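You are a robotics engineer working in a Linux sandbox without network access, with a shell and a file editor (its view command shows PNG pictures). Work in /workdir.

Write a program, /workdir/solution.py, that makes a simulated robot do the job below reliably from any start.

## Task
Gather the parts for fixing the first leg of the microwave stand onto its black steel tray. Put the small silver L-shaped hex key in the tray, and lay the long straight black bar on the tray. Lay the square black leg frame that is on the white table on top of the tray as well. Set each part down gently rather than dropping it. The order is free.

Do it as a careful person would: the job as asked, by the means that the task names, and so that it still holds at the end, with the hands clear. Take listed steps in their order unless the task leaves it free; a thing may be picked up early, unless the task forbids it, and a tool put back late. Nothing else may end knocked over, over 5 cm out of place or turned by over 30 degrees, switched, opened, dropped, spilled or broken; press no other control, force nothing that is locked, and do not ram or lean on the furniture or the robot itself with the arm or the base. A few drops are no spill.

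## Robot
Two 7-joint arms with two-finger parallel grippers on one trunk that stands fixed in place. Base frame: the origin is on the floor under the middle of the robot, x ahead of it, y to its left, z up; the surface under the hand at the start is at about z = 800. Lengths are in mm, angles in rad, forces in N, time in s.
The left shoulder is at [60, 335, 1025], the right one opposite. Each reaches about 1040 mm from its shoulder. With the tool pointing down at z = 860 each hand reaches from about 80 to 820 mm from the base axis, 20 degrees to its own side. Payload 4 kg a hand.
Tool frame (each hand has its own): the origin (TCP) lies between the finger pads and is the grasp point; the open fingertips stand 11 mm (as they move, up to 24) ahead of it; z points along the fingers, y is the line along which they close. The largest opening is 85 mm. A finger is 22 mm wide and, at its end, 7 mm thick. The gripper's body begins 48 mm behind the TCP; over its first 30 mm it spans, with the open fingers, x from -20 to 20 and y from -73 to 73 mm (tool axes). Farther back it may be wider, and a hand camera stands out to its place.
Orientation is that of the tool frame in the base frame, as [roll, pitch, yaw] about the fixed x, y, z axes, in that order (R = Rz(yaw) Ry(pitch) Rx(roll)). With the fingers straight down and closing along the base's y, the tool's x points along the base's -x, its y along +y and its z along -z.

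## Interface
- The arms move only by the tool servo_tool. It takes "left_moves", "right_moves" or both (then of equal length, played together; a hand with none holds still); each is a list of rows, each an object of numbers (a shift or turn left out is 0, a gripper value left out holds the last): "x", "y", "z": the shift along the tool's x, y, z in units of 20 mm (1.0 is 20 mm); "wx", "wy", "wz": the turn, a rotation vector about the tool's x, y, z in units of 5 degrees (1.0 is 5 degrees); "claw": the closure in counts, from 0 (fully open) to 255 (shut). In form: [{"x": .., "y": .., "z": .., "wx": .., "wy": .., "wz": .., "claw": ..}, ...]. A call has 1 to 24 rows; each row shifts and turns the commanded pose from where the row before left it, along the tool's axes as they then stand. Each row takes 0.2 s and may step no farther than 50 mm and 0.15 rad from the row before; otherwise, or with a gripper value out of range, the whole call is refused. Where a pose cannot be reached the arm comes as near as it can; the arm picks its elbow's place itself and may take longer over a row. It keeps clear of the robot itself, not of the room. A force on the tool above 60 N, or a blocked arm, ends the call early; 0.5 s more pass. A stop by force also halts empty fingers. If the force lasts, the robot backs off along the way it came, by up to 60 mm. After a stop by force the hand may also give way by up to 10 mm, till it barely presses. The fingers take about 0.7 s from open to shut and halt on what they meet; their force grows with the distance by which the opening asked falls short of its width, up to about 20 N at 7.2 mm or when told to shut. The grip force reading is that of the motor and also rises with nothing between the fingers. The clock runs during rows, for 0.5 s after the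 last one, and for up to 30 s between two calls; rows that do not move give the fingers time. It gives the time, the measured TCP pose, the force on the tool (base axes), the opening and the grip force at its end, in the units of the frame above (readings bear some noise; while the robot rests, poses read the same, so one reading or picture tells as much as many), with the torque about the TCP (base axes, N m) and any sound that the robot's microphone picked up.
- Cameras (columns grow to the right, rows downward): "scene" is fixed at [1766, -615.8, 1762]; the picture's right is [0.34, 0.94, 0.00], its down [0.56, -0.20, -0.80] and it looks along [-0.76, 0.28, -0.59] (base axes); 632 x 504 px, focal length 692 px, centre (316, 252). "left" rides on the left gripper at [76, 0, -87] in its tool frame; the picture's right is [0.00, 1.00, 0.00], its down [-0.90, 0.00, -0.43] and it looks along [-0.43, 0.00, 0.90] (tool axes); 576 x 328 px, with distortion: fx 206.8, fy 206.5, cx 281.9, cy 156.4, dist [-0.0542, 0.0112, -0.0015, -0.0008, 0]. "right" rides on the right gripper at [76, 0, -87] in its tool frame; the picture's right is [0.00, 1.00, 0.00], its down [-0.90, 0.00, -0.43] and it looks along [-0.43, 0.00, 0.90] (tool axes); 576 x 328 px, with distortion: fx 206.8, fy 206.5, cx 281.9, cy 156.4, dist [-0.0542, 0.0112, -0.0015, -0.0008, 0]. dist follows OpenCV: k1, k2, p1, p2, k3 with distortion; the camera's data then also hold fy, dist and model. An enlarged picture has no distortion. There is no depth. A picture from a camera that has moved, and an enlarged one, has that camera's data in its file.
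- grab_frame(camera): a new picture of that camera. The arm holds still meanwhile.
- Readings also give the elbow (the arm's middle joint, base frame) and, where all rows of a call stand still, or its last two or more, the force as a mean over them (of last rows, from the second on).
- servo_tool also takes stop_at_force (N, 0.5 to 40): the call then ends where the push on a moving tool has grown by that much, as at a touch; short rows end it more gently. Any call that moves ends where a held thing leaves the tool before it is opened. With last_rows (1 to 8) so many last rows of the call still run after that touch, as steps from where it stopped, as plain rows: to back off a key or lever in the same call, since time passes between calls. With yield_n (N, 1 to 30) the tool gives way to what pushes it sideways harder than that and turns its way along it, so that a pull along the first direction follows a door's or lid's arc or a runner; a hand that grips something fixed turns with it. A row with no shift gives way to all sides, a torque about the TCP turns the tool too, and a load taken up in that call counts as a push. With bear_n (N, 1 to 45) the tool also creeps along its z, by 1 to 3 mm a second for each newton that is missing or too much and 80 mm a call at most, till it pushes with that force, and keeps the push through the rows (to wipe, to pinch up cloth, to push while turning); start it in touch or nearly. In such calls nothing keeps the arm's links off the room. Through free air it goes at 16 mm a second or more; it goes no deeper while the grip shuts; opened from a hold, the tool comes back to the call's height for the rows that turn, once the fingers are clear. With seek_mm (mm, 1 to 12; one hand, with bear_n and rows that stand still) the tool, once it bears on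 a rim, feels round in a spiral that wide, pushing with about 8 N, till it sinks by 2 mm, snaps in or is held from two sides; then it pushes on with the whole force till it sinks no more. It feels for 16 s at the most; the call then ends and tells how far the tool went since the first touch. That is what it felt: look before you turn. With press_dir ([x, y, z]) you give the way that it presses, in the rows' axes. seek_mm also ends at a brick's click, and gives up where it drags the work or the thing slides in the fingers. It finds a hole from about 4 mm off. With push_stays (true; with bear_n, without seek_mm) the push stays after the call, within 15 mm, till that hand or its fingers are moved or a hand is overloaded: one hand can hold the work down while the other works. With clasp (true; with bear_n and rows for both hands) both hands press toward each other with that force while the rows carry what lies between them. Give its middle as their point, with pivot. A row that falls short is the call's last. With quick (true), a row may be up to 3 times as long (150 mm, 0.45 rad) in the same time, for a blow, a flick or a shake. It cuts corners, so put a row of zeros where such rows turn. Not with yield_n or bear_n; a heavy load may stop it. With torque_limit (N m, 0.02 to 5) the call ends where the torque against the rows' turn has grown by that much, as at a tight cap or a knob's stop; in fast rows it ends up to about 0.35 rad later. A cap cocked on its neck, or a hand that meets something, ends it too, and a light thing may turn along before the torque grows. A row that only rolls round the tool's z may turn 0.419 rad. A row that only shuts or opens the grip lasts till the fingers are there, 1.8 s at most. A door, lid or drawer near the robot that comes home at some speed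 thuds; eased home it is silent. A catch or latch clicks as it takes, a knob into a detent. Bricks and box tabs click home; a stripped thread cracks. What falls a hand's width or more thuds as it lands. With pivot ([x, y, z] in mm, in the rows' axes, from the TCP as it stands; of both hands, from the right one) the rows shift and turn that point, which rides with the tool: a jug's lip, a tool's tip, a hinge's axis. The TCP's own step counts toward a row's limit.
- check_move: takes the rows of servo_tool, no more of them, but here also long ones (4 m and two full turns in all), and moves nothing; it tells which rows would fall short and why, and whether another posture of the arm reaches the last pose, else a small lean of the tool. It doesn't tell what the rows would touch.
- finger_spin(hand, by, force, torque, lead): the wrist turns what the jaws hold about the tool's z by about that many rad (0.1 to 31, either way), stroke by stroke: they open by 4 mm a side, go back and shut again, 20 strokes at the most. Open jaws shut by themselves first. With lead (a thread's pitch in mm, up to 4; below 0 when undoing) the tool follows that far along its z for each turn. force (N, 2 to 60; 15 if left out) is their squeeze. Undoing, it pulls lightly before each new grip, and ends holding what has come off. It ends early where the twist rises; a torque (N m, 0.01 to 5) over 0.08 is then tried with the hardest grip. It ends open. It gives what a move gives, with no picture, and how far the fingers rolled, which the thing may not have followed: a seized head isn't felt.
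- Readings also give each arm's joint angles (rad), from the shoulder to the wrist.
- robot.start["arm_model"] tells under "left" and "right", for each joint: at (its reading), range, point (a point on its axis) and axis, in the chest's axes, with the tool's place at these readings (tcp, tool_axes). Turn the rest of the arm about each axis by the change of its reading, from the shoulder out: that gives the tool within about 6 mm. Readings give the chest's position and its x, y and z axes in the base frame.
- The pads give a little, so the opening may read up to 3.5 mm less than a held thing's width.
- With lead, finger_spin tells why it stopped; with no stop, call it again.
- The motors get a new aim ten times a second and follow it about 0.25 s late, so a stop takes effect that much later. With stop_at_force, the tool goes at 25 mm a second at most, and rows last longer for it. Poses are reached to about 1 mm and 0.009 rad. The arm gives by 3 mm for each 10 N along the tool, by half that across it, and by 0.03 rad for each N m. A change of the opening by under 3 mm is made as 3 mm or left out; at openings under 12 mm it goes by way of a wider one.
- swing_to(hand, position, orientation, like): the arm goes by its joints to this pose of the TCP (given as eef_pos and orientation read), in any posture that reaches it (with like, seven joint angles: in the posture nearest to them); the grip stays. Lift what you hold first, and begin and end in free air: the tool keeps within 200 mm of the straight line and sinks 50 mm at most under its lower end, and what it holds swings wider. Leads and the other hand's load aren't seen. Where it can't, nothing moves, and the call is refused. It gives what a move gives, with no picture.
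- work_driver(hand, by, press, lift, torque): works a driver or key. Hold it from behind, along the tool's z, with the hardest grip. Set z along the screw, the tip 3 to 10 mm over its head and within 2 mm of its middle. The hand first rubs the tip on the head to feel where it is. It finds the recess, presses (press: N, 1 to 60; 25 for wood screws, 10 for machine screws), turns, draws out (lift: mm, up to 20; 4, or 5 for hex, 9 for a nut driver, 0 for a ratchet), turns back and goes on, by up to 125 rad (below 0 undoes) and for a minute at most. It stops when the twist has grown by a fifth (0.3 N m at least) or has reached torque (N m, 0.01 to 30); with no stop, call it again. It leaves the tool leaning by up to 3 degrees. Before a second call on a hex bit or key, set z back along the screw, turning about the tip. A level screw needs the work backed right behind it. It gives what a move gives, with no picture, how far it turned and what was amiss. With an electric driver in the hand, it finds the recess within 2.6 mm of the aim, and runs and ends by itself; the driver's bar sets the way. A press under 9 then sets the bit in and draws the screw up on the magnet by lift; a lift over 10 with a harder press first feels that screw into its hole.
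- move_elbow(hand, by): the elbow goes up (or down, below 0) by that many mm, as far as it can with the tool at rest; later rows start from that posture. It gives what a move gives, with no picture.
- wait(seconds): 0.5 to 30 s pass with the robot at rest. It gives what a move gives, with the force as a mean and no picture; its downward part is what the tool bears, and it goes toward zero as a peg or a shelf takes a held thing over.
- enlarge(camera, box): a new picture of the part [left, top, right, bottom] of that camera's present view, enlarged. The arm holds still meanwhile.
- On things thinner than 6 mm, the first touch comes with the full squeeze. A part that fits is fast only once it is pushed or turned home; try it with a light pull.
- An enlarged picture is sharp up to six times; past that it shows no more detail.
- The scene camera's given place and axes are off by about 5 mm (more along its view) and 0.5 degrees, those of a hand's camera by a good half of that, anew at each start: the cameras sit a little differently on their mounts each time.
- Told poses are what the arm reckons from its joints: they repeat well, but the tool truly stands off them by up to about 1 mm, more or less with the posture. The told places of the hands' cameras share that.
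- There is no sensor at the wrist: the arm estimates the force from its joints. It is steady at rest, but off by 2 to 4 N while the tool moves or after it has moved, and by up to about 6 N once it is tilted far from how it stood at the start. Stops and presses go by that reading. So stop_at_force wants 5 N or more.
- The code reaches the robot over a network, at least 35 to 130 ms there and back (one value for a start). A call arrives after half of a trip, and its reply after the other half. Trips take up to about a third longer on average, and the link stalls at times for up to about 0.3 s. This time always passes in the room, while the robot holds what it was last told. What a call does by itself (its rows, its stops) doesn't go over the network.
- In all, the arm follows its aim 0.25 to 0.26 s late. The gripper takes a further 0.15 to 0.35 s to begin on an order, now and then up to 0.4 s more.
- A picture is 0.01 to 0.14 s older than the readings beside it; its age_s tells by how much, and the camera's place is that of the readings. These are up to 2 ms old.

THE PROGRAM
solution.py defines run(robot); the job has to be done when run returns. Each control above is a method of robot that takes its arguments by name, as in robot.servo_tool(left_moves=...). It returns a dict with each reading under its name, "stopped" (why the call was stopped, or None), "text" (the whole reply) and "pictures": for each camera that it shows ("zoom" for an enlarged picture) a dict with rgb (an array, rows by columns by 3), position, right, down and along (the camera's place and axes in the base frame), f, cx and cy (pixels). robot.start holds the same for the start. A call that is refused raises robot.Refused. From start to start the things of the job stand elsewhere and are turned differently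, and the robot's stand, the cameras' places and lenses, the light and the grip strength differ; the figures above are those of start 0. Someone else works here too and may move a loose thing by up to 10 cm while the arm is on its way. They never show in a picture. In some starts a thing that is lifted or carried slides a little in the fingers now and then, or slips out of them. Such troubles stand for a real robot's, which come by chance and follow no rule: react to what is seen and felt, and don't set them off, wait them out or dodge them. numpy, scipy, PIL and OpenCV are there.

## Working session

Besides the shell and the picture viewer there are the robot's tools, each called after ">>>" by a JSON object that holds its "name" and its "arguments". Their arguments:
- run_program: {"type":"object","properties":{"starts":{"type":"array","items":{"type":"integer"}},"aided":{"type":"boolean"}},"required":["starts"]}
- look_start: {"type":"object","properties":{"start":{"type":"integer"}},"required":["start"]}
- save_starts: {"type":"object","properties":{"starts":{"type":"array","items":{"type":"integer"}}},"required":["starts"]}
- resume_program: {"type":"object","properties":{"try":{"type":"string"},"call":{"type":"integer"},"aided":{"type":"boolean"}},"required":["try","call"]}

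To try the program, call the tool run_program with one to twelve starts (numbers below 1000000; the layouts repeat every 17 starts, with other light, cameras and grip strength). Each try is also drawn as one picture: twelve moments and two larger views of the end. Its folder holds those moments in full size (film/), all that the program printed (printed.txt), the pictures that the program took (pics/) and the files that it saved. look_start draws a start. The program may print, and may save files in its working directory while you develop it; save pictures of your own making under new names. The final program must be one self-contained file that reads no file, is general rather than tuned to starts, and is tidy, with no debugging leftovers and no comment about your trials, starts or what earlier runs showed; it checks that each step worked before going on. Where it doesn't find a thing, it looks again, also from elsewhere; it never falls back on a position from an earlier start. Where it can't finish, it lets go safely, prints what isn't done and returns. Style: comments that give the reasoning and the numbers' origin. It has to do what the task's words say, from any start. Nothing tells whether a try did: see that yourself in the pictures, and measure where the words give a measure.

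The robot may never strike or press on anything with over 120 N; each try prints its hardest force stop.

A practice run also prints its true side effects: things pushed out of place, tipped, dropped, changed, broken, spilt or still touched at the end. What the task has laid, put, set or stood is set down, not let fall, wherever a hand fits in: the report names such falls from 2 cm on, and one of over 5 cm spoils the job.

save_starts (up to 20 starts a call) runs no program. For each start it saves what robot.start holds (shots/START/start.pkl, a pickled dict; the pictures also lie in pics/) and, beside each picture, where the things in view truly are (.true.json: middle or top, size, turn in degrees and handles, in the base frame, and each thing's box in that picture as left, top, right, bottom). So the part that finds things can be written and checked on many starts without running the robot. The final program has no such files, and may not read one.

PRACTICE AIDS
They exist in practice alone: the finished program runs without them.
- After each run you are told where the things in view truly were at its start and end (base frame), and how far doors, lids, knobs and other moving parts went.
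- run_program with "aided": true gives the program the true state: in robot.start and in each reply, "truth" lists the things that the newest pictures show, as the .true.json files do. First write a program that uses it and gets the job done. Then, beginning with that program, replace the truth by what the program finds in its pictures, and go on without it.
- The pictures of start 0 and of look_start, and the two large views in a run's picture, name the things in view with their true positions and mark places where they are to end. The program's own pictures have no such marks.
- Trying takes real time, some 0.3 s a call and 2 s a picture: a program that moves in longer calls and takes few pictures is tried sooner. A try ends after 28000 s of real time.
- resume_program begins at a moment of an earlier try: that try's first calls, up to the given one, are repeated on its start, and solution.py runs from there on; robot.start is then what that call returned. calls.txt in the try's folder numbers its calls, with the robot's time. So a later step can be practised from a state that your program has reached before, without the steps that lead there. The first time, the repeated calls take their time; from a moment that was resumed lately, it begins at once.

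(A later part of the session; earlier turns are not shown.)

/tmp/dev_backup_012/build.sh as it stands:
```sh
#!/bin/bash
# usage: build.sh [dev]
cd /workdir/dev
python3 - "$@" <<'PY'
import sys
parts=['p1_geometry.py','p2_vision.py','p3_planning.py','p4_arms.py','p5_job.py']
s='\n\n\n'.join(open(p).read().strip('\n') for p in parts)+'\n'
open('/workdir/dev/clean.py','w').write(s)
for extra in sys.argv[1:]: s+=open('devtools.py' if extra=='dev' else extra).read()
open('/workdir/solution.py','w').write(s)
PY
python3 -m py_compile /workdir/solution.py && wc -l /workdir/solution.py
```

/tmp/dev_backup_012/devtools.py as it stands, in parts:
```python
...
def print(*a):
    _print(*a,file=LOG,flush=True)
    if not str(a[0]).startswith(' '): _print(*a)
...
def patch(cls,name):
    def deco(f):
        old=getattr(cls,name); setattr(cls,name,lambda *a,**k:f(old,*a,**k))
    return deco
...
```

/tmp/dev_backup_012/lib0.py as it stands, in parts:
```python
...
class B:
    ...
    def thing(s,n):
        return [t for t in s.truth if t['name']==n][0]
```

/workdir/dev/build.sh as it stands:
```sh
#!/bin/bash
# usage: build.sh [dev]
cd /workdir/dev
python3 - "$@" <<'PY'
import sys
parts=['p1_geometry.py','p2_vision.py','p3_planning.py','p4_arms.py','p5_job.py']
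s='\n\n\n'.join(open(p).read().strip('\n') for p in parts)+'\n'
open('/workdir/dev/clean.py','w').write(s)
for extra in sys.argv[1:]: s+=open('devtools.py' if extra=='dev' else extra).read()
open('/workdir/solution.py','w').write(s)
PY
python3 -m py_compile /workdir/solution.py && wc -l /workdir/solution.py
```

View /workdir/runs/021_start3/film.png

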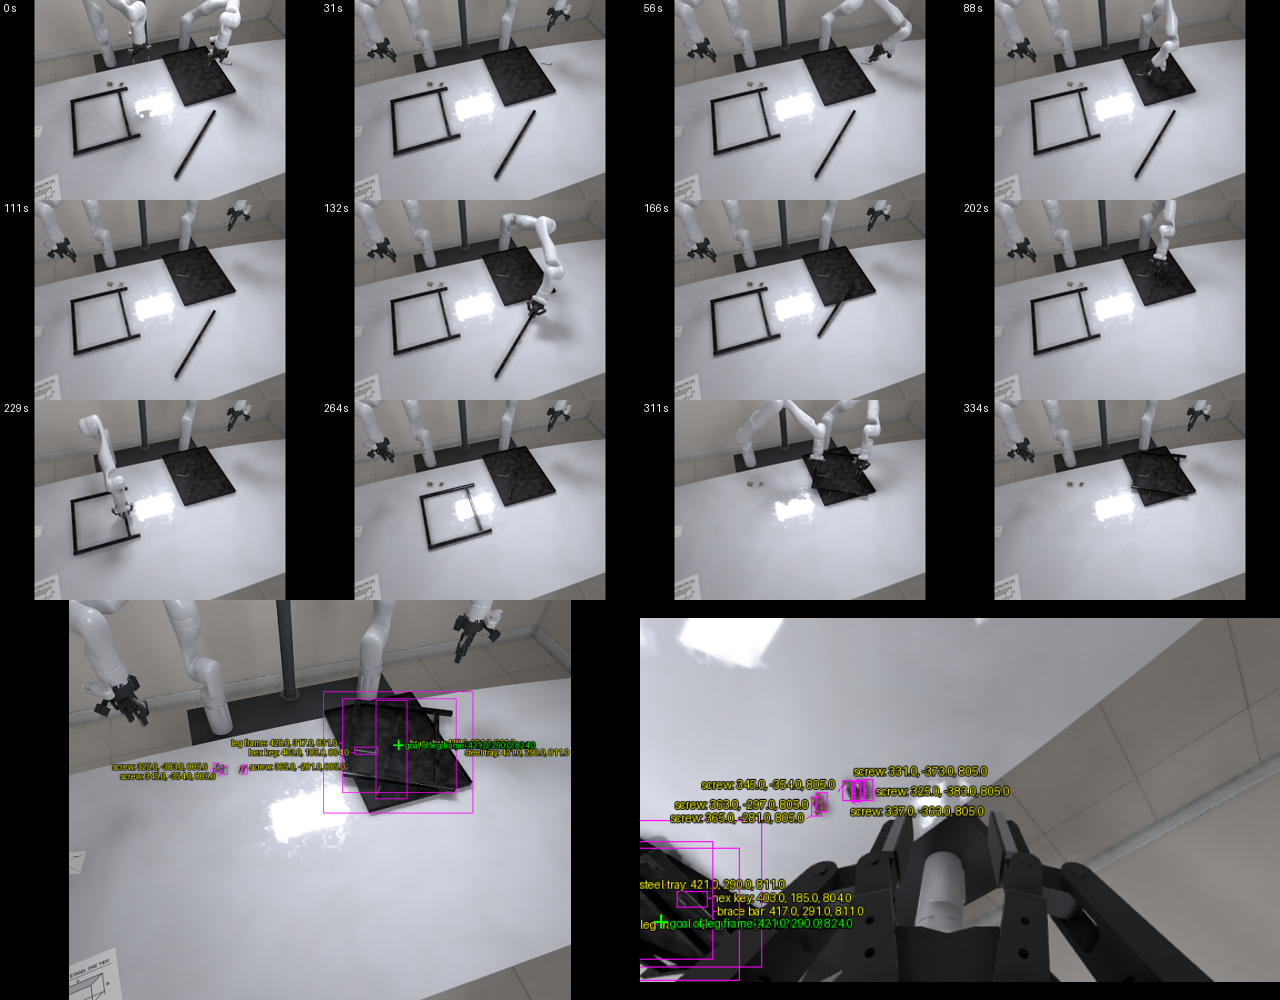

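```bash
cd /workdir/dev && tail -n +16 /tmp/replay.txt; grep -n "see\|PLAN" /workdir/runs/021_start235/log.txt | head -40; (OMP_NUM_THREADS=1 timeout 560 python3 t_plan.py 'range(0,3)' > /tmp/plan.txt 2>&1; cat /tmp/plan.txt)
```

```text
015_start0
    12 hex key d12 sup 0.70 [418.7 307.5 818.1] was [416.4 308.  813.4] nudged True
    16 hex key d23 sup 0.72 [415.2 308.4 802. ] was [415.7 306.6 813.6] nudged True
    56 leg frame d13 sup 0.64 [400.1  72.6 822. ] was [389.9  73.9 822. ] nudged False
    58 leg frame d11 sup 0.65 [403.1  73.8 822. ] was [408.5  73.9 822. ] nudged False
    60 hex key d7 sup 0.88 [445.3 320.2 802. ] was [438.3 317.9 802. ] nudged True
015_start1
    18 hex key d36 sup 0.84 [436.7 230.6 814.6] was [440.2 238.3 813.6] nudged True
015_start10
    18 hex key d57 sup 0.73 [403.9 272.5 802. ] was [382.3 299.1 800. ] nudged True
015_start14
    18 hex key d15 sup 0.69 [371.8 245.2 811.4] was [370.8 246.2 812.8] nudged True
    44 leg frame d24 sup 0.71 [ 675.8 -475.   811.3] was [ 666.1 -476.   800. ] nudged True
    46 leg frame d23 sup 0.72 [ 675.9 -474.9  811.3] was [ 668.8 -478.2  800. ] nudged True
    47 leg frame d23 sup 0.63 [ 676.5 -476.4  811.3] was [ 672.2 -479.   800. ] nudged True
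    48 leg frame d26 sup 0.74 [ 675.3 -474.8  811.3] was [ 663.4 -477.6  800. ] nudged True
    51 leg frame d23 sup 0.71 [ 675.9 -474.7  811.3] was [ 666.3 -482.8  800. ] nudged True
    52 leg frame d23 sup 0.72 [ 675.7 -474.1  811.3] was [ 665.9 -480.8  800. ] nudged False
    71 leg frame d18 sup 0.66 [442.8 -36.2 822. ] was [445.4 -54.  822. ] nudged False
015_start3
    16 hex key d6 sup 0.97 [400.1 463.4 816.5] was [398.5 465.7 813.6] nudged True
015_start4
    09 none
    16 hex key d0 sup -0.08 [1451.2   -9.9  800. ] was [1451.2   -9.9  800. ] nudged False
    24 hex key d0 sup -0.08 [1451.2  -10.1  800. ] was [1451.2  -10.1  800. ] nudged False
    32 hex key d2 sup -0.08 [1450.1  -10.6  800. ] was [1450.1   -8.8  800. ] nudged False
    40 hex key d0 sup -0.08 [1450.1   -9.3  800. ] was [1450.1   -9.3  800. ] nudged False
    46 bar d8 sup 0.88 [389.2 115.4 802. ] was [394.2 121.9 802. ] nudged False
    47 hex key d0 sup -0.08 [1450.    -9.8  800. ] was [1450.    -9.8  800. ] nudged False
    55 hex key d0 sup -0.08 [1450.1  -10.3  800. ] was [1450.1  -10.1  800. ] nudged False
015_start7
    11 hex key d0 sup 0.28 [545.9 507.1 800. ] was [545.9 507.1 800. ] nudged False
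    16 hex key d0 sup 0.42 [440.1 325.6 800. ] was [440.1 325.6 800. ] nudged False
    18 hex key d88 sup 0.38 [466.7 299.9 817.7] was [435.9 318.7 800. ] nudged True
015_start9
    34 bar d20 sup 0.74 [528.2  80.3 812.1] was [527.8  79.8 802. ] nudged True
1:  see 0 tray s 850 [431.4 -45.7 800. ] yaw -89.7 tilt 0.0 asp 0 shift -1 sup 0.90 1.13/1.26 5.1s
2:  see 1 leg frame s 850 [ 711.3 -538.2  800. ] yaw 9.0 tilt 0.0 asp 0 shift -1 sup 0.81 0.83/1.03 4.1s
3:  see 2 bar s 850 [798.5 165.3 800. ] yaw 95.4 tilt 0.0 asp 0 shift -1 sup 0.84 0.84/1.00 3.3s
4:  see 3 tray slr 0 [437.8 -33.9 800. ] yaw -89.8 tilt 0.0 asp 0 shift 14 sup 0.90 1.13/1.26 0.31/0.36 0.30/0.35 0.1s
5:  see 4 leg frame slr 0 [ 710.  -532.3  800. ] yaw 9.0 tilt 0.0 asp 0 shift 6 sup 0.80 0.83/1.04 0.06/0.07 0.36/0.55 0.2s
6:  see 5 bar slr 0 [798.3 177.1 800. ] yaw 95.6 tilt 0.0 asp 0 shift 12 sup 0.83 0.83/1.00 0.49/0.60 0.13/0.14 0.1s
7:  see 6 tray s 130 [438.2 -33.9 800. ] yaw -89.5 tilt 0.0 asp 0 shift 2 sup 0.87 1.11/1.26 0.8s
8:  see 7 leg frame s 130 [ 710.8 -531.2  800. ] yaw 9.1 tilt 0.0 asp 0 shift 2 sup 0.79 0.82/1.04 0.7s
9:  see 8 bar s 130 [798.6 177.  800. ] yaw 95.7 tilt 0.0 asp 0 shift 1 sup 0.82 0.82/1.00 0.6s
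10:  see 9 hex key s 130 [ 353.5 -515.3  800. ] yaw -125.4 tilt 0.0 asp 1 shift -1 sup -0.08 -0.08/1.00 3.7s
12:  see 10 hex key s 130 [273.  354.5 800. ] yaw -96.9 tilt 0.0 asp 0 shift -1 sup 0.59 0.59/1.00 3.6s
13: PLAN hex key carry [548.2 -33.  802. ] yaw -89.5 tilt 0.0 r at [16. -0.] tilt 24 lean 0 open 31.0
16:  see 11 hex key sr 130 [279.9 351.1 800. ] yaw -93.9 tilt 0.0 asp 0 shift 10 sup 0.62 0.47/1.00 0.51/0.83 7.7s
19:  see 12 hex key sr 130 [280.1 349.9 800. ] yaw -92.8 tilt 0.0 asp 0 shift 2 sup 0.46 0.30/0.65 0.34/0.83 7.0s
25:  see 13 tray sr 130 [441.8 -34.4 800. ] yaw -89.5 tilt 0.0 asp 0 shift 4 sup 0.86 0.93/1.09 0.06/0.07 1.7s
32:  see 14 hex key sr 130 [549.4 -36.4 802. ] yaw -85.7 tilt 0.0 asp 0 shift 5 sup 0.95 1.44/1.51 0.77/0.86 7.6s
33:  see 15 tray s 130 [438.2 -34.  800. ] yaw -89.5 tilt 0.0 asp 0 shift 4 sup 0.88 1.11/1.26 0.7s
34:  see 16 leg frame s 130 [ 710.8 -531.2  800. ] yaw 9.1 tilt 0.0 asp 0 shift 0 sup 0.79 0.82/1.04 0.7s
35:  see 17 bar s 130 [798.5 177.  800. ] yaw 95.7 tilt 0.0 asp 0 shift 0 sup 0.82 0.82/1.00 0.6s
36:  see 18 hex key s 130 [544.7 -34.7 802. ] yaw -85.7 tilt 0.0 asp 0 shift 5 sup 0.95 1.44/1.51 3.7s
37: PLAN bar draw [698.5 177.  800. ] yaw 95.7 tilt 0.0 l at [110.   5.] tilt 0 lean -12 open 45.0
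40:  see 19 bar sl 130 [799.1 175.6 800. ] yaw 95.7 tilt 0.0 asp 0 shift 2 sup 0.83 0.83/1.00 0.30/0.39 1.0s
43:  see 20 bar sl 130 [799.7 176.5 800. ] yaw 95.6 tilt 0.0 asp 0 shift 1 sup 0.84 0.75/0.89 0.30/0.40 1.1s
46:  see 21 tray sl 130 [439.6 -33.2 800. ] yaw -89.6 tilt 0.0 asp 0 shift 2 sup 0.90 0.81/0.90 0.00/0.00 1.7s
47:  see 22 leg frame sl 130 [ 711.6 -531.1  800. ] yaw 9.0 tilt 0.0 asp 0 shift 1 sup 0.79 0.82/1.04 0.00/0.00 1.3s
55:  see 23 bar sl 130 [699.6 176.7 800. ] yaw 96.5 tilt 0.0 asp 0 shift 5 sup 0.89 0.99/1.11 0.33/0.41 1.0s
56:  see 24 tray s 130 [439.7 -35.  800. ] yaw -89.6 tilt 0.0 asp 0 shift 2 sup 0.87 1.11/1.26 0.7s
57:  see 25 leg frame s 130 [ 712.1 -531.5  800. ] yaw 9.0 tilt 0.0 asp 0 shift 1 sup 0.79 0.82/1.04 0.7s
58:  see 26 bar s 130 [699.4 177.5 800. ] yaw 96.5 tilt 0.0 asp 0 shift 1 sup 0.88 0.98/1.11 0.5s
59:  see 27 hex key s 130 [546.6 -35.3 802. ] yaw -85.8 tilt 0.0 asp 0 shift 2 sup 0.95 1.44/1.51 3.8s
60: PLAN bar carry [439.7 -35.  802. ] yaw 125.4 tilt 0.0 l at [-0. -0.] tilt 0 lean 0 open 45.0
63:  see 28 bar sl 130 [699.4 177.5 800. ] yaw 96.4 tilt 0.0 asp 0 shift 1 sup 0.89 0.99/1.11 0.47/0.62 1.2s
66:  see 29 bar sl 130 [699.3 177.5 800. ] yaw 96.4 tilt 0.0 asp 0 shift 0 sup 0.89 0.84/0.94 0.19/0.23 1.0s
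72:  see 30 tray sl 130 [440. -35. 800.] yaw -89.6 tilt 0.0 asp 0 shift 0 sup 0.84 0.90/1.07 0.03/0.03 1.6s
79:  see 31 bar sl 130 [439.4 -36.8 802. ] yaw 125.5 tilt 0.0 asp 0 shift 2 sup 0.77 1.11/1.45 0.36/0.62 1.1s
80:  see 32 tray s 130 [439.7 -35.  800. ] yaw -89.6 tilt 0.0 asp 0 shift 0 sup 0.87 1.10/1.26 0.9s
81:  see 33 leg frame s 130 [ 711.3 -531.3  800. ] yaw 9.0 tilt 0.0 asp 0 shift 1 sup 0.79 0.82/1.04 0.7s
82:  see 34 bar s 130 [438.2 -38.8 802. ] yaw 125.7 tilt 0.0 asp 0 shift 3 sup 0.76 1.12/1.47 0.5s
83:  see 35 hex key s 130 [546.4 -35.2 802. ] yaw -85.8 tilt 0.0 asp 0 shift 0 sup 0.95 1.44/1.51 3.9s
84: PLAN leg frame draw [ 586.3 -331.3  814.3] yaw 9.0 tilt 3.2 r at [-66. 188.] tilt 0 lean 0 open 45.0
  0  0                        hex:Cl[0.0 t-24] bar:Cr[0.0 t36] leg:Dr[0.0 t0] leg:Clr[0.0 t10/-2]
  1  0                        hex:Cl[0.0 t-24] bar:Dl[0.2 t12] bar:Cl[0.0 t12] leg:Dr[0.0 t0] leg:Clr[0.0 t12/0]
  2  0                        hex:Cl[0.0 t-24] bar:Dl[0.0 t0 L11] bar:Cl[0.0 t0] leg:Dr[0.0 t0] leg:Clr[0.0 t12/0]
  3  0                        hex:Cl[0.0 t-24] bar:Dl[0.0 t24] bar:Cl[0.0 t8] leg:Dr[0.0 t0] leg:Clr[0.0 t12/0]
  4  0                        hex:Cl[0.0 t-24] bar:Cl[0.2 t12] leg:Dr[0.0 t0] leg:Clr[0.1 t10/-2]
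  5  0                        hex:Cl[0.1 t24] bar:Dr[0.0 t24] bar:Cr[0.2 t8] leg:Dr[0.0 t12] leg:Clr[0.0 t9/21]
  6  0                        hex:Cl[0.0 t-24] bar:Cl[0.1 t-12] leg:Dr[0.0 t0] leg:Clr[0.0 t12/0]
  7  0                        hex:Cl[0.0 t-24] bar:Cl[0.0 t0] leg:Dr[0.0 t0] leg:Clr[0.0 t11/-1]
  8  0                        hex:Cl[0.0 t-24] bar:Cl[0.6 t36] leg:Dr[0.0 t0] leg:Clr[0.1 t12/0]
  9  0                        hex:Cl[0.0 t-24] bar:Dl[0.0 t24] bar:Cl[0.0 t12] leg:Clr[0.3 t24/12]
 10  0                        hex:Cl[0.0 t-24] bar:Cl[0.0 t0] leg:Dr[0.0 t0] leg:Clr[0.0 t36/0]
 11  0                        hex:Cl[0.0 t24] bar:Cr[0.4 t36] leg:Dr[0.0 t0] leg:Clr[0.0 t22/10]
 12  0                        hex:Cl[0.0 t-24] bar:Dl[0.0 t24] bar:Cl[0.1 t-4] leg:Dr[0.0 t0] leg:Clr[0.0 t-1/-1]
 13  0                        hex:Cl[0.0 t-24] bar:Cr[0.0 t36] leg:Clr[0.7 t24/24]
 14  0                        hex:Cr[0.0 t24] bar:Dl[0.0 t0 L11] bar:Cl[0.0 t0] leg:Dr[0.0 t0] leg:Clr[0.0 t-1/11]
 15  0                        hex:Cl[0.0 t-24] bar:Dl[0.0 t12] bar:Cl[0.0 t0] leg:Dr[0.0 t0] leg:Clr[0.0 t-1/-1]
 16  0                        hex:Cl[0.0 t-24] bar:Dl[0.0 t24] bar:Cl[0.0 t12] leg:Dr[0.0 t0] leg:Clr[0.0 t10/-2]
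  0 17 bar 41,66              hex:Cl[0.0 t-24] bar:Dr[0.1 t12] bar:Cl[0.0 t0] leg:Dr[0.0 t0] leg:Clr[0.0 t-2/-2]
  1 18 leg frame -12,-63      hex:Cl[0.0 t-24] bar:Dl[0.2 t12] bar:Cl[0.0 t12] leg:Dr[0.0 t0] leg:Clr[0.0 t12/0]
  2 19 bar 57,-28             hex:Cl[0.0 t-24] bar:Dl[0.1 t0 L12] bar:Cl[0.0 t0] leg:Dr[0.0 t0] leg:Clr[0.0 t12/0]
  3 20 hex key -45,29         hex:Cl[0.0 t-24] bar:Dl[0.0 t24] bar:Cl[0.0 t8] leg:Dr[0.0 t0] leg:Clr[0.0 t12/0]
  4 21 leg frame -67,-73      hex:Cl[0.0 t-24] bar:Cl[0.2 t12] leg:Dr[0.0 t0] leg:Clr[0.1 t9/-3]
  5 22 hex key -96,24         hex:Cl[0.0 t-24] bar:Dr[0.0 t24] bar:Cr[0.2 t8] leg:Dr[0.0 t12] leg:Clr[0.0 t9/21]
  6 23 tray -35,-44           hex:Cl[0.0 t-24] bar:Cl[0.1 t0] leg:Dr[0.0 t0] leg:Clr[0.1 t12/0]
  7 24 hex key -65,44         hex:Cl[0.0 t-24] bar:Cl[0.0 t0] leg:Dr[0.0 t0] leg:Clr[0.0 t11/-1]
  8 25 bar 61,0               hex:Cl[0.0 t-24] bar:Dl[0.1 t12 L11] bar:Cl[0.0 t0] leg:Dr[0.0 t0] leg:Clr[0.0 t-1/-1]
  9 26 bar -55,-20            hex:Cl[0.0 t-24] bar:Cl[0.4 t36] leg:Clr[0.3 t24/12]
 10 27 tray -22,51            hex:Cl[0.0 t-24] bar:Cl[0.0 t0] leg:Dr[0.0 t-12] leg:Clr[0.0 t0/0]
 11 28 bar 67,-57             hex:Cl[0.0 t24] bar:Cr[0.5 t36] leg:Dr[0.0 t0] leg:Clr[0.0 t22/10]
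 12 29 leg frame -76,-4       hex:Cl[0.0 t-24] bar:Dl[0.0 t24] bar:Cl[0.1 t-4] leg:Dr[0.0 t0] leg:Clr[0.0 t11/-1]
 13 30 tray -49,23            hex:Cl[0.0 t-24] bar:Cr[0.0 t36] leg:Dr[0.0 t0] leg:Clr[0.0 t0/0]
 14 31 bar 76,35              hex:Cr[0.0 t24] bar:Dl[0.0 t0 L22] bar:Cl[0.0 t0] leg:Dr[0.0 t0] leg:Clr[0.0 t-1/11]
 15 32 leg frame -62,-31      hex:Cl[0.0 t-24] bar:Dl[0.0 t12] bar:Cl[0.0 t0] leg:Dr[0.0 t0] leg:Clr[0.0 t-1/-1]
 16 33 leg frame -86,-41      hex:Cl[0.0 t-24] bar:Dl[0.0 t24] bar:Cl[0.0 t12] leg:Dr[0.0 t0] leg:Clr[0.2 t24/12]
  0 34 tray 44,-44            hex:Cl[0.0 t-24] bar:Cr[0.2 t36] leg:Dr[0.0 t0] leg:Clr[0.0 t-2/-2]
  1 35 tray -94,24            hex:Cl[0.0 t-24] bar:Dl[0.2 t12] bar:Cl[0.0 t0] leg:Dr[0.0 t0] leg:Clr[0.0 t0/0]
  2 36 tray -30,-69           hex:Cl[0.0 t-24] bar:Dl[0.0 t0 L12] bar:Cl[0.0 t12] leg:Dr[0.0 t0] leg:Clr[0.3 t-24/0]
  3 37 tray -28,-46           hex:Cl[0.0 t-24] bar:Dl[0.0 t24] bar:Cl[0.0 t0] leg:Dr[0.0 t0] leg:Clr[0.0 t12/0]
  4 38 hex key 78,39          hex:Cl[0.0 t-24] bar:Cl[0.2 t12] leg:Dr[0.0 t0] leg:Clr[0.1 t10/-2]
  5 39 leg frame -55,-14      hex:Cl[0.1 t24] bar:Dr[0.0 t24] bar:Cr[0.2 t8] leg:Dr[0.0 t0] leg:Clr[0.0 t9/9]
  6 40 bar -34,-90            hex:Cl[0.0 t-24] bar:Cr[0.1 t12] leg:Dr[0.0 t0] leg:Clr[0.0 t12/0]
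  7 41 bar 7,-56              hex:Cl[0.0 t-24] bar:Cl[0.0 t12] leg:Dr[0.0 t0] leg:Clr[0.0 t11/-1]
  8 42 leg frame 82,55        hex:Cl[0.0 t-24] bar:Cl[0.6 t36] leg:Dr[0.0 t0] leg:Clr[0.0 t-1/-1]
  9 43 bar 49,14              hex:Cl[0.0 t-24] bar:Dl[0.0 t24] bar:Cl[0.0 t0] leg:Clr[0.3 t24/12]
 10 44 bar -4,70              hex:Cl[0.0 t-24] bar:Cl[0.0 t0] leg:Dr[0.0 t0] leg:Clr[0.0 t36/0]
 11 45 leg frame -87,-16      hex:Cl[0.0 t24] bar:Cr[0.4 t36] leg:Dr[0.0 t0] leg:Clr[0.1 t11/11]
 12 46 bar 56,30              hex:Cl[0.0 t-24] bar:Dl[0.0 t36] bar:Cl[0.0 t-4] leg:Dr[0.0 t0] leg:Clr[0.0 t-1/-1]
 13 47 bar 65,-13             hex:Cl[0.0 t-24] bar:Cr[0.2 t36] leg:Clr[0.7 t24/24]
 14 48 tray -62,-43           hex:Cr[0.0 t24] bar:Dl[0.0 t0 L12] bar:Cl[0.0 t0] leg:Dr[0.0 t0] leg:Clr[0.0 t10/-2]
 15 49 tray -58,-39           hex:Cl[0.0 t-24] bar:Dl[0.0 t12] bar:Cl[0.0 t12] leg:Dr[0.0 t0] leg:Clr[0.0 t11/-1]
 16 50 leg frame 40,-66       hex:Cl[0.0 t-24] bar:Dl[0.0 t24] bar:Cl[0.0 t12] leg:Dr[0.0 t12] leg:Clr[0.0 t11/-1]
```

```bash
cd /workdir/dev && cat > x_peer.py <<'EOF'

# ---- fault injection: the scene-wide search finds nothing, so the hands must search from above
@patch(Eyes,'_scan')
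def _(old,eyes,thing):
    print('INJECT scan blind',thing.name); return False
@patch(Eyes,'first_look')
def _(old,eyes):
    old(eyes)
    k=int(abs(eyes.arms.state['left_eef_pos'][0]*10))%3
    lost=[eyes.world.bar,eyes.world.frame,eyes.world.tray][k]
    lost.pose=None; print('INJECT first look lost',lost.name)
EOF
./build.sh dev x_peer.py
```

```text
1289 /workdir/solution.py
```

>>> {"name": "run_program", "arguments": {"starts": [0,1,2,5,9,12], "aided": true}}

```text
start 0: the program ran to its end; ended at 352 s after 147 calls; force stops 0; side effects: none; picture: runs/022_start0/film.png
truly, at the start (base frame, mm): hex key middle [534.0, 479.0, 802.0], turned -80.0 degrees; steel tray middle [387.0, 72.0, 811.0], turned 95.0 degrees; brace bar middle [802.0, -25.0, 809.0], turned 70.0 degrees; leg frame middle [679.0, -521.0, 809.0], turned -11.0 degrees; screw middle [365.0, -331.0, 805.0], turned -116.0 degrees; screw middle [363.0, -347.0, 805.0], turned -116.0 degrees; screw middle [345.0, -404.0, 805.0], turned 56.0 degrees; screw middle [337.0, -412.0, 805.0], turned -121.0 degrees; screw middle [331.0, -423.0, 805.0], turned 59.0 degrees; screw middle [325.0, -432.0, 805.0], turned -123.0 degrees
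truly, at the end (base frame, mm): hex key middle [287.0, 64.0, 804.0], turned -85.0 degrees; steel tray middle [387.0, 72.0, 811.0], turned 95.0 degrees; brace bar middle [386.0, 71.0, 811.0], turned 131.0 degrees; leg frame middle [374.0, 20.0, 831.0], turned -7.0 degrees; screw middle [325.0, -432.0, 805.0], turned -123.0 degrees; screw middle [331.0, -423.0, 805.0], turned 59.0 degrees; screw middle [337.0, -412.0, 805.0], turned -121.0 degrees; screw middle [345.0, -404.0, 805.0], turned 56.0 degrees; screw middle [363.0, -347.0, 805.0], turned -116.0 degrees; screw middle [365.0, -331.0, 805.0], turned -116.0 degrees
INJECT first look lost leg frame
INJECT scan blind leg frame
NOTSEEN 7 leg frame
NOTSEEN 8 leg frame
NOTSEEN 9 leg frame
NOTSEEN 10 leg frame
NOTSEEN 11 leg frame
INJECT scan blind hex key
The hex key lies on the tray.
The bar lies on the tray.
The leg frame lies on the tray.

start 1: the program ran to its end; ended at 377 s after 172 calls; force stops 0; side effects: none; picture: runs/022_start1/film.png
truly, at the start (base frame, mm): hex key middle [603.0, 490.0, 802.0], turned 64.0 degrees; steel tray middle [411.0, 65.0, 811.0], turned -169.0 degrees; brace bar middle [892.0, 1.0, 809.0], turned 125.0 degrees; leg frame middle [703.0, -543.0, 809.0], turned 93.0 degrees; screw middle [365.0, -331.0, 805.0], turned -116.0 degrees; screw middle [363.0, -347.0, 805.0], turned -116.0 degrees; screw middle [345.0, -404.0, 805.0], turned 56.0 degrees; screw middle [337.0, -413.0, 805.0], turned -121.0 degrees; screw middle [331.0, -423.0, 805.0], turned 59.0 degrees; screw middle [325.0, -433.0, 805.0], turned -123.0 degrees
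truly, at the end (base frame, mm): hex key middle [380.0, 176.0, 804.0], turned 71.0 degrees; steel tray middle [411.0, 65.0, 811.0], turned -169.0 degrees; brace bar middle [408.0, 63.0, 811.0], turned 156.0 degrees; leg frame middle [425.0, 48.0, 831.0], turned 37.0 degrees; screw middle [325.0, -433.0, 805.0], turned -123.0 degrees; screw middle [331.0, -423.0, 805.0], turned 59.0 degrees; screw middle [337.0, -413.0, 805.0], turned -121.0 degrees; screw middle [345.0, -404.0, 805.0], turned 56.0 degrees; screw middle [363.0, -347.0, 805.0], turned -116.0 degrees; screw middle [365.0, -331.0, 805.0], turned -116.0 degrees
INJECT first look lost tray
INJECT scan blind tray
NOTSEEN 6 tray
NOTSEEN 7 tray
INJECT scan blind hex key
The hex key lies on the tray.
The bar lies on the tray.
The leg frame lies on the tray.

start 2: the program ran to its end; ended at 998 s after 262 calls; force stops 0; side effects: none; picture: runs/022_start2/film.png
truly, at the start (base frame, mm): hex key middle [336.0, 591.0, 802.0], turned -80.0 degrees; steel tray middle [392.0, 131.0, 811.0], turned -172.0 degrees; brace bar middle [819.0, 293.0, 809.0], turned 70.0 degrees; leg frame middle [664.0, -421.0, 809.0], turned 24.0 degrees; screw middle [365.0, -281.0, 805.0], turned -116.0 degrees; screw middle [363.0, -297.0, 805.0], turned -116.0 degrees; screw middle [345.0, -354.0, 805.0], turned 56.0 degrees; screw middle [337.0, -363.0, 805.0], turned -121.0 degrees; screw middle [331.0, -373.0, 805.0], turned 59.0 degrees; screw middle [325.0, -383.0, 805.0], turned -123.0 degrees
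truly, at the end (base frame, mm): hex key middle [336.0, 591.0, 802.0], turned -80.0 degrees; steel tray middle [392.0, 131.0, 811.0], turned -172.0 degrees; brace bar middle [389.0, 132.0, 811.0], turned 43.0 degrees; leg frame middle [379.0, 107.0, 831.0], turned -19.0 degrees; screw middle [325.0, -383.0, 805.0], turned -123.0 degrees; screw middle [331.0, -373.0, 805.0], turned 59.0 degrees; screw middle [337.0, -363.0, 805.0], turned -121.0 degrees; screw middle [345.0, -354.0, 805.0], turned 56.0 degrees; screw middle [363.0, -297.0, 805.0], turned -116.0 degrees; screw middle [365.0, -281.0, 805.0], turned -116.0 degrees
INJECT first look lost leg frame
INJECT scan blind leg frame
NOTSEEN 7 leg frame
NOTSEEN 8 leg frame
NOTSEEN 9 leg frame
NOTSEEN 10 leg frame
NOTSEEN 11 leg frame
INJECT scan blind hex key
NOTSEEN 14 hex key
NOTSEEN 15 hex key
NOTSEEN 16 hex key
NOTSEEN 17 hex key
NOTSEEN 18 hex key
NOTSEEN 19 hex key
NOTSEEN 20 hex key
NOTSEEN 21 hex key
INJECT scan blind hex key
NOTSEEN 30 hex key
NOTSEEN 31 hex key
NOTSEEN 32 hex key
NOTSEEN 33 hex key
NOTSEEN 34 hex key
NOTSEEN 35 hex key
NOTSEEN 36 hex key
NOTSEEN 37 hex key
INJECT scan blind hex key
NOTSEEN 45 hex key
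NOTSEEN 46 hex key
NOTSEEN 47 hex key
NOTSEEN 48 hex key
NOTSEEN 49 hex key
NOTSEEN 50 hex key
NOTSEEN 51 hex key
NOTSEEN 52 hex key
INJECT scan blind hex key
NOTSEEN 60 hex key
NOTSEEN 61 hex key
NOTSEEN 62 hex key
NOTSEEN 63 hex key
NOTSEEN 64 hex key
NOTSEEN 65 hex key
NOTSEEN 66 hex key
NOTSEEN 67 hex key
INJECT scan blind hex key
NOTSEEN 75 hex key
NOTSEEN 76 hex key
NOTSEEN 77 hex key
NOTSEEN 78 hex key
NOTSEEN 79 hex key
NOTSEEN 80 hex key
NOTSEEN 81 hex key
NOTSEEN 82 hex key
Not done: the hex key was not found.
The bar lies on the tray.
The leg frame lies on the tray.

start 5: the program ran to its end; ended at 432 s after 181 calls; force stops 0; side effects: none; picture: runs/022_start5/film.png
truly, at the start (base frame, mm): hex key middle [706.0, 379.0, 802.0], turned 160.0 degrees; steel tray middle [494.0, 65.0, 811.0], turned 90.0 degrees; brace bar middle [943.0, 24.0, 809.0], turned -140.0 degrees; leg frame middle [880.0, -428.0, 809.0], turned -91.0 degrees; screw middle [415.0, -331.0, 805.0], turned -116.0 degrees; screw middle [413.0, -347.0, 805.0], turned -116.0 degrees; screw middle [395.0, -404.0, 805.0], turned 56.0 degrees; screw middle [387.0, -413.0, 805.0], turned -121.0 degrees; screw middle [381.0, -423.0, 805.0], turned 59.0 degrees; screw middle [375.0, -433.0, 805.0], turned -123.0 degrees
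truly, at the end (base frame, mm): hex key middle [587.0, 59.0, 804.0], turned 120.0 degrees; steel tray middle [494.0, 65.0, 811.0], turned 90.0 degrees; brace bar middle [487.0, 66.0, 811.0], turned -125.0 degrees; leg frame middle [464.0, 79.0, 831.0], turned -117.0 degrees; screw middle [375.0, -433.0, 805.0], turned -123.0 degrees; screw middle [381.0, -423.0, 805.0], turned 59.0 degrees; screw middle [387.0, -413.0, 805.0], turned -121.0 degrees; screw middle [395.0, -404.0, 805.0], turned 56.0 degrees; screw middle [413.0, -347.0, 805.0], turned -116.0 degrees; screw middle [415.0, -331.0, 805.0], turned -116.0 degrees
INJECT first look lost leg frame
INJECT scan blind leg frame
NOTSEEN 7 leg frame
NOTSEEN 8 leg frame
NOTSEEN 9 leg frame
NOTSEEN 10 leg frame
NOTSEEN 11 leg frame
INJECT scan blind hex key
NOTSEEN 14 hex key
The hex key lies on the tray.
The bar lies on the tray.
The leg frame lies on the tray.

start 9: the program ran to its end; ended at 403 s after 143 calls; force stops 0; side effects: none; picture: runs/022_start9/film.png
truly, at the start (base frame, mm): hex key middle [387.0, 384.0, 802.0], turned -21.0 degrees; steel tray middle [494.0, 65.0, 811.0], turned 90.0 degrees; brace bar middle [947.0, 128.0, 809.0], turned 131.0 degrees; leg frame middle [690.0, -426.0, 809.0], turned 90.0 degrees; screw middle [415.0, -331.0, 805.0], turned -116.0 degrees; screw middle [413.0, -347.0, 805.0], turned -116.0 degrees; screw middle [395.0, -404.0, 805.0], turned 56.0 degrees; screw middle [387.0, -413.0, 805.0], turned -121.0 degrees; screw middle [381.0, -423.0, 805.0], turned 59.0 degrees; screw middle [375.0, -433.0, 805.0], turned -123.0 degrees
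truly, at the end (base frame, mm): hex key middle [389.0, 76.0, 804.0], turned -30.0 degrees; steel tray middle [494.0, 65.0, 811.0], turned 90.0 degrees; brace bar middle [947.0, 128.0, 809.0], turned 131.0 degrees; leg frame middle [490.0, 63.0, 831.0], turned 32.0 degrees; screw middle [375.0, -433.0, 805.0], turned -123.0 degrees; screw middle [381.0, -423.0, 805.0], turned 59.0 degrees; screw middle [387.0, -413.0, 805.0], turned -121.0 degrees; screw middle [395.0, -404.0, 805.0], turned 56.0 degrees; screw middle [413.0, -347.0, 805.0], turned -116.0 degrees; screw middle [415.0, -331.0, 805.0], turned -116.0 degrees
INJECT first look lost bar
INJECT scan blind bar
NOTSEEN 8 bar
NOTSEEN 9 bar
NOTSEEN 10 bar
NOTSEEN 11 bar
NOTSEEN 12 bar
NOTSEEN 13 bar
NOTSEEN 14 bar
NOTSEEN 15 bar
INJECT scan blind hex key
INJECT scan blind bar
NOTSEEN 23 bar
NOTSEEN 24 bar
NOTSEEN 25 bar
NOTSEEN 26 bar
NOTSEEN 27 bar
NOTSEEN 28 bar
NOTSEEN 29 bar
NOTSEEN 30 bar
INJECT scan blind bar
NOTSEEN 38 bar
NOTSEEN 39 bar
NOTSEEN 40 bar
NOTSEEN 41 bar
NOTSEEN 42 bar
NOTSEEN 43 bar
NOTSEEN 44 bar
NOTSEEN 45 bar
The hex key lies on the tray.
Not done: the bar was not found.
The leg frame lies on the tray.

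start 12: the program ran to its end; ended at 526 s after 194 calls; force stops 0; side effects: none; picture: runs/022_start12/film.png
truly, at the start (base frame, mm): hex key middle [474.0, 347.0, 802.0], turned 6.0 degrees; steel tray middle [444.0, 15.0, 811.0], turned 90.0 degrees; brace bar middle [931.0, 127.0, 809.0], turned -159.0 degrees; leg frame middle [695.0, -517.0, 809.0], turned -75.0 degrees; screw middle [365.0, -381.0, 805.0], turned -116.0 degrees; screw middle [363.0, -397.0, 805.0], turned -116.0 degrees; screw middle [345.0, -454.0, 805.0], turned 56.0 degrees; screw middle [337.0, -462.0, 805.0], turned -121.0 degrees; screw middle [331.0, -473.0, 805.0], turned 59.0 degrees; screw middle [325.0, -482.0, 805.0], turned -123.0 degrees
truly, at the end (base frame, mm): hex key middle [327.0, 27.0, 804.0], turned 0.0 degrees; steel tray middle [444.0, 15.0, 811.0], turned 90.0 degrees; brace bar middle [931.0, 127.0, 809.0], turned -159.0 degrees; leg frame middle [419.0, 4.0, 831.0], turned -63.0 degrees; screw middle [325.0, -482.0, 805.0], turned -123.0 degrees; screw middle [331.0, -473.0, 805.0], turned 59.0 degrees; screw middle [337.0, -462.0, 805.0], turned -121.0 degrees; screw middle [345.0, -454.0, 805.0], turned 56.0 degrees; screw middle [363.0, -397.0, 805.0], turned -116.0 degrees; screw middle [365.0, -381.0, 805.0], turned -116.0 degrees
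INJECT first look lost bar
INJECT scan blind bar
NOTSEEN 8 bar
NOTSEEN 9 bar
NOTSEEN 10 bar
NOTSEEN 11 bar
NOTSEEN 12 bar
NOTSEEN 13 bar
NOTSEEN 14 bar
NOTSEEN 15 bar
INJECT scan blind hex key
INJECT scan blind bar
NOTSEEN 23 bar
NOTSEEN 24 bar
NOTSEEN 25 bar
NOTSEEN 26 bar
NOTSEEN 27 bar
NOTSEEN 28 bar
NOTSEEN 29 bar
NOTSEEN 30 bar
INJECT scan blind bar
NOTSEEN 38 bar
NOTSEEN 39 bar
NOTSEEN 40 bar
NOTSEEN 41 bar
NOTSEEN 42 bar
NOTSEEN 43 bar
NOTSEEN 44 bar
NOTSEEN 45 bar
INJECT scan blind bar
NOTSEEN 53 bar
NOTSEEN 54 bar
NOTSEEN 55 bar
NOTSEEN 56 bar
NOTSEEN 57 bar
NOTSEEN 58 bar
NOTSEEN 59 bar
NOTSEEN 60 bar
The hex key lies on the tray.
Not done: the bar was not found.
The leg frame lies on the tray.
```

```bash
cd /workdir/dev && cat over.py; grep -n "see 1[4-7] " /workdir/runs/022_start2/log.txt;  grep -n "see \(8\|9\|1[0-5]\) " /workdir/runs/022_start9/log.txt /workdir/runs/022_start12/log.txt; python3 over.py 3 022_start2:14 022_start2:15 022_start2:16 022_start9:9 022_start9:11 022_start9:13 022_start12:9 022_start12:11 022_start12:13
```

```text
exec(open('/workdir/dev/vlib.py').read())
ims=[]
for a in sys.argv[2:]:
    r,n=a.split(':'); d=load(glob.glob(f'/workdir/runs/{r}/look{int(n):02d}.pkl')[0]); w,F,th,V=restore(d)
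    f=F._best_fit(th,V,*d['args']); print(a,f.pose[:3,3],yaw_of(f.pose)/DEG,f.scores,f.seen); th.reshape(f.boxes)
    ims+=[overlay(v,[th],v.hidden(w.others(th)),[f.pose]) for v in V]
sheet(ims,'/workdir/pics/a.png',int(sys.argv[1]))
30:  see 14 hex key l 300 [323.3 592.7 800. ] yaw -80.0 tilt 0.0 asp 0 shift -1 sup 0.36 0.36/1.00 12.1s
33:  see 15 hex key l 300 [611.9 297.6 818.1] yaw 164.9 tilt 20.9 asp 0 shift -1 sup 0.26 0.24/0.91 13.6s
36:  see 16 hex key l 300 [192.4 374.6 800. ] yaw 88.9 tilt 0.0 asp 0 shift -1 sup 0.11 0.11/1.00 13.9s
39:  see 17 hex key l 300 [783.8 112.9 800. ] yaw -101.1 tilt 0.0 asp 0 shift -1 sup 0.00 0.00/0.00 12.7s
/workdir/runs/022_start9/log.txt:12:  see 8 bar l 300 [236.5 458.4 800. ] yaw 86.6 tilt 0.0 asp 0 shift -1 sup -0.14 -0.13/0.95 3.3s
/workdir/runs/022_start9/log.txt:15:  see 9 bar l 300 [791.5 302.6 800. ] yaw -49.4 tilt 0.0 asp 0 shift -1 sup -0.23 -0.17/0.76 3.6s
/workdir/runs/022_start9/log.txt:18:  see 10 bar l 300 [216.8 140.4 800. ] yaw 90.0 tilt 0.0 asp 0 shift -1 sup 0.29 0.42/1.45 3.5s
/workdir/runs/022_start9/log.txt:21:  see 11 bar l 300 [958.  136.6 800. ] yaw 134.8 tilt 0.0 asp 0 shift -1 sup 0.16 0.08/0.10 3.7s
/workdir/runs/022_start9/log.txt:24:  see 12 bar r 300 [221.3 -27.3 800. ] yaw 90.1 tilt 0.0 asp 0 shift -1 sup 0.35 0.44/1.27 3.3s
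/workdir/runs/022_start9/log.txt:27:  see 13 bar r 300 [699.  58. 800.] yaw 90.5 tilt 0.0 asp 0 shift -1 sup -0.44 -0.22/0.37 3.7s
/workdir/runs/022_start9/log.txt:30:  see 14 bar r 300 [ 226.2 -418.   800. ] yaw 91.8 tilt 0.0 asp 0 shift -1 sup -0.05 -0.05/1.04 3.7s
/workdir/runs/022_start9/log.txt:33:  see 15 bar r 300 [ 815. -417.  800.] yaw 90.4 tilt 0.0 asp 0 shift -1 sup -0.34 -0.17/0.27 3.6s
/workdir/runs/022_start12/log.txt:12:  see 8 bar l 300 [190.3 426.1 800. ] yaw 87.3 tilt 0.0 asp 0 shift -1 sup -0.15 -0.18/1.20 3.4s
/workdir/runs/022_start12/log.txt:15:  see 9 bar l 300 [648.4 300.  800. ] yaw 90.7 tilt 0.0 asp 0 shift -1 sup -0.77 -0.56/0.73 3.5s
/workdir/runs/022_start12/log.txt:18:  see 10 bar l 300 [179.5 153.5 800. ] yaw 89.5 tilt 0.0 asp 0 shift -1 sup -0.16 -0.22/1.43 3.6s
/workdir/runs/022_start12/log.txt:21:  see 11 bar l 300 [937.2 126.  800. ] yaw 21.3 tilt 0.0 asp 0 shift -1 sup 0.21 0.10/0.13 3.5s
/workdir/runs/022_start12/log.txt:24:  see 12 bar r 300 [ 173.2 -157.9  800. ] yaw 89.7 tilt 0.0 asp 0 shift -1 sup -0.12 -0.18/1.43 3.5s
/workdir/runs/022_start12/log.txt:27:  see 13 bar r 300 [935.5 120.  800. ] yaw 19.0 tilt 0.0 asp 0 shift -1 sup 0.22 0.11/0.13 3.5s
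/workdir/runs/022_start12/log.txt:30:  see 14 bar r 300 [ 171.9 -388.4  800. ] yaw 90.9 tilt 0.0 asp 0 shift -1 sup -0.19 -0.25/1.31 3.5s
/workdir/runs/022_start12/log.txt:33:  see 15 bar r 300 [ 545.3 -512.4  800. ] yaw 104.5 tilt 0.0 asp 0 shift -1 sup -0.26 -0.13/0.20 3.7s
022_start2:14 [323.3 592.7 800. ] -79.9572080515744 [0.4] [1.]
022_start2:15 [611.9 297.6 818.1] 164.9405851876919 [0.2] [0.9]
022_start2:16 [192.4 374.6 800. ] 88.91694352952992 [0.1] [1.]
022_start9:9 [791.5 302.6 800. ] -49.35900379078083 [-0.2] [0.8]
022_start9:11 [958.  136.6 800. ] 134.81077060636267 [0.1] [0.1]
022_start9:13 [699.  58. 800.] 90.48533018153314 [-0.2] [0.4]
022_start12:9 [648.4 300.  800. ] 90.73295894723002 [-0.6] [0.7]
022_start12:11 [937.2 126.  800. ] 21.289117496686647 [0.1] [0.1]
022_start12:13 [935.5 120.  800. ] 18.98045264954029 [0.1] [0.1]
```

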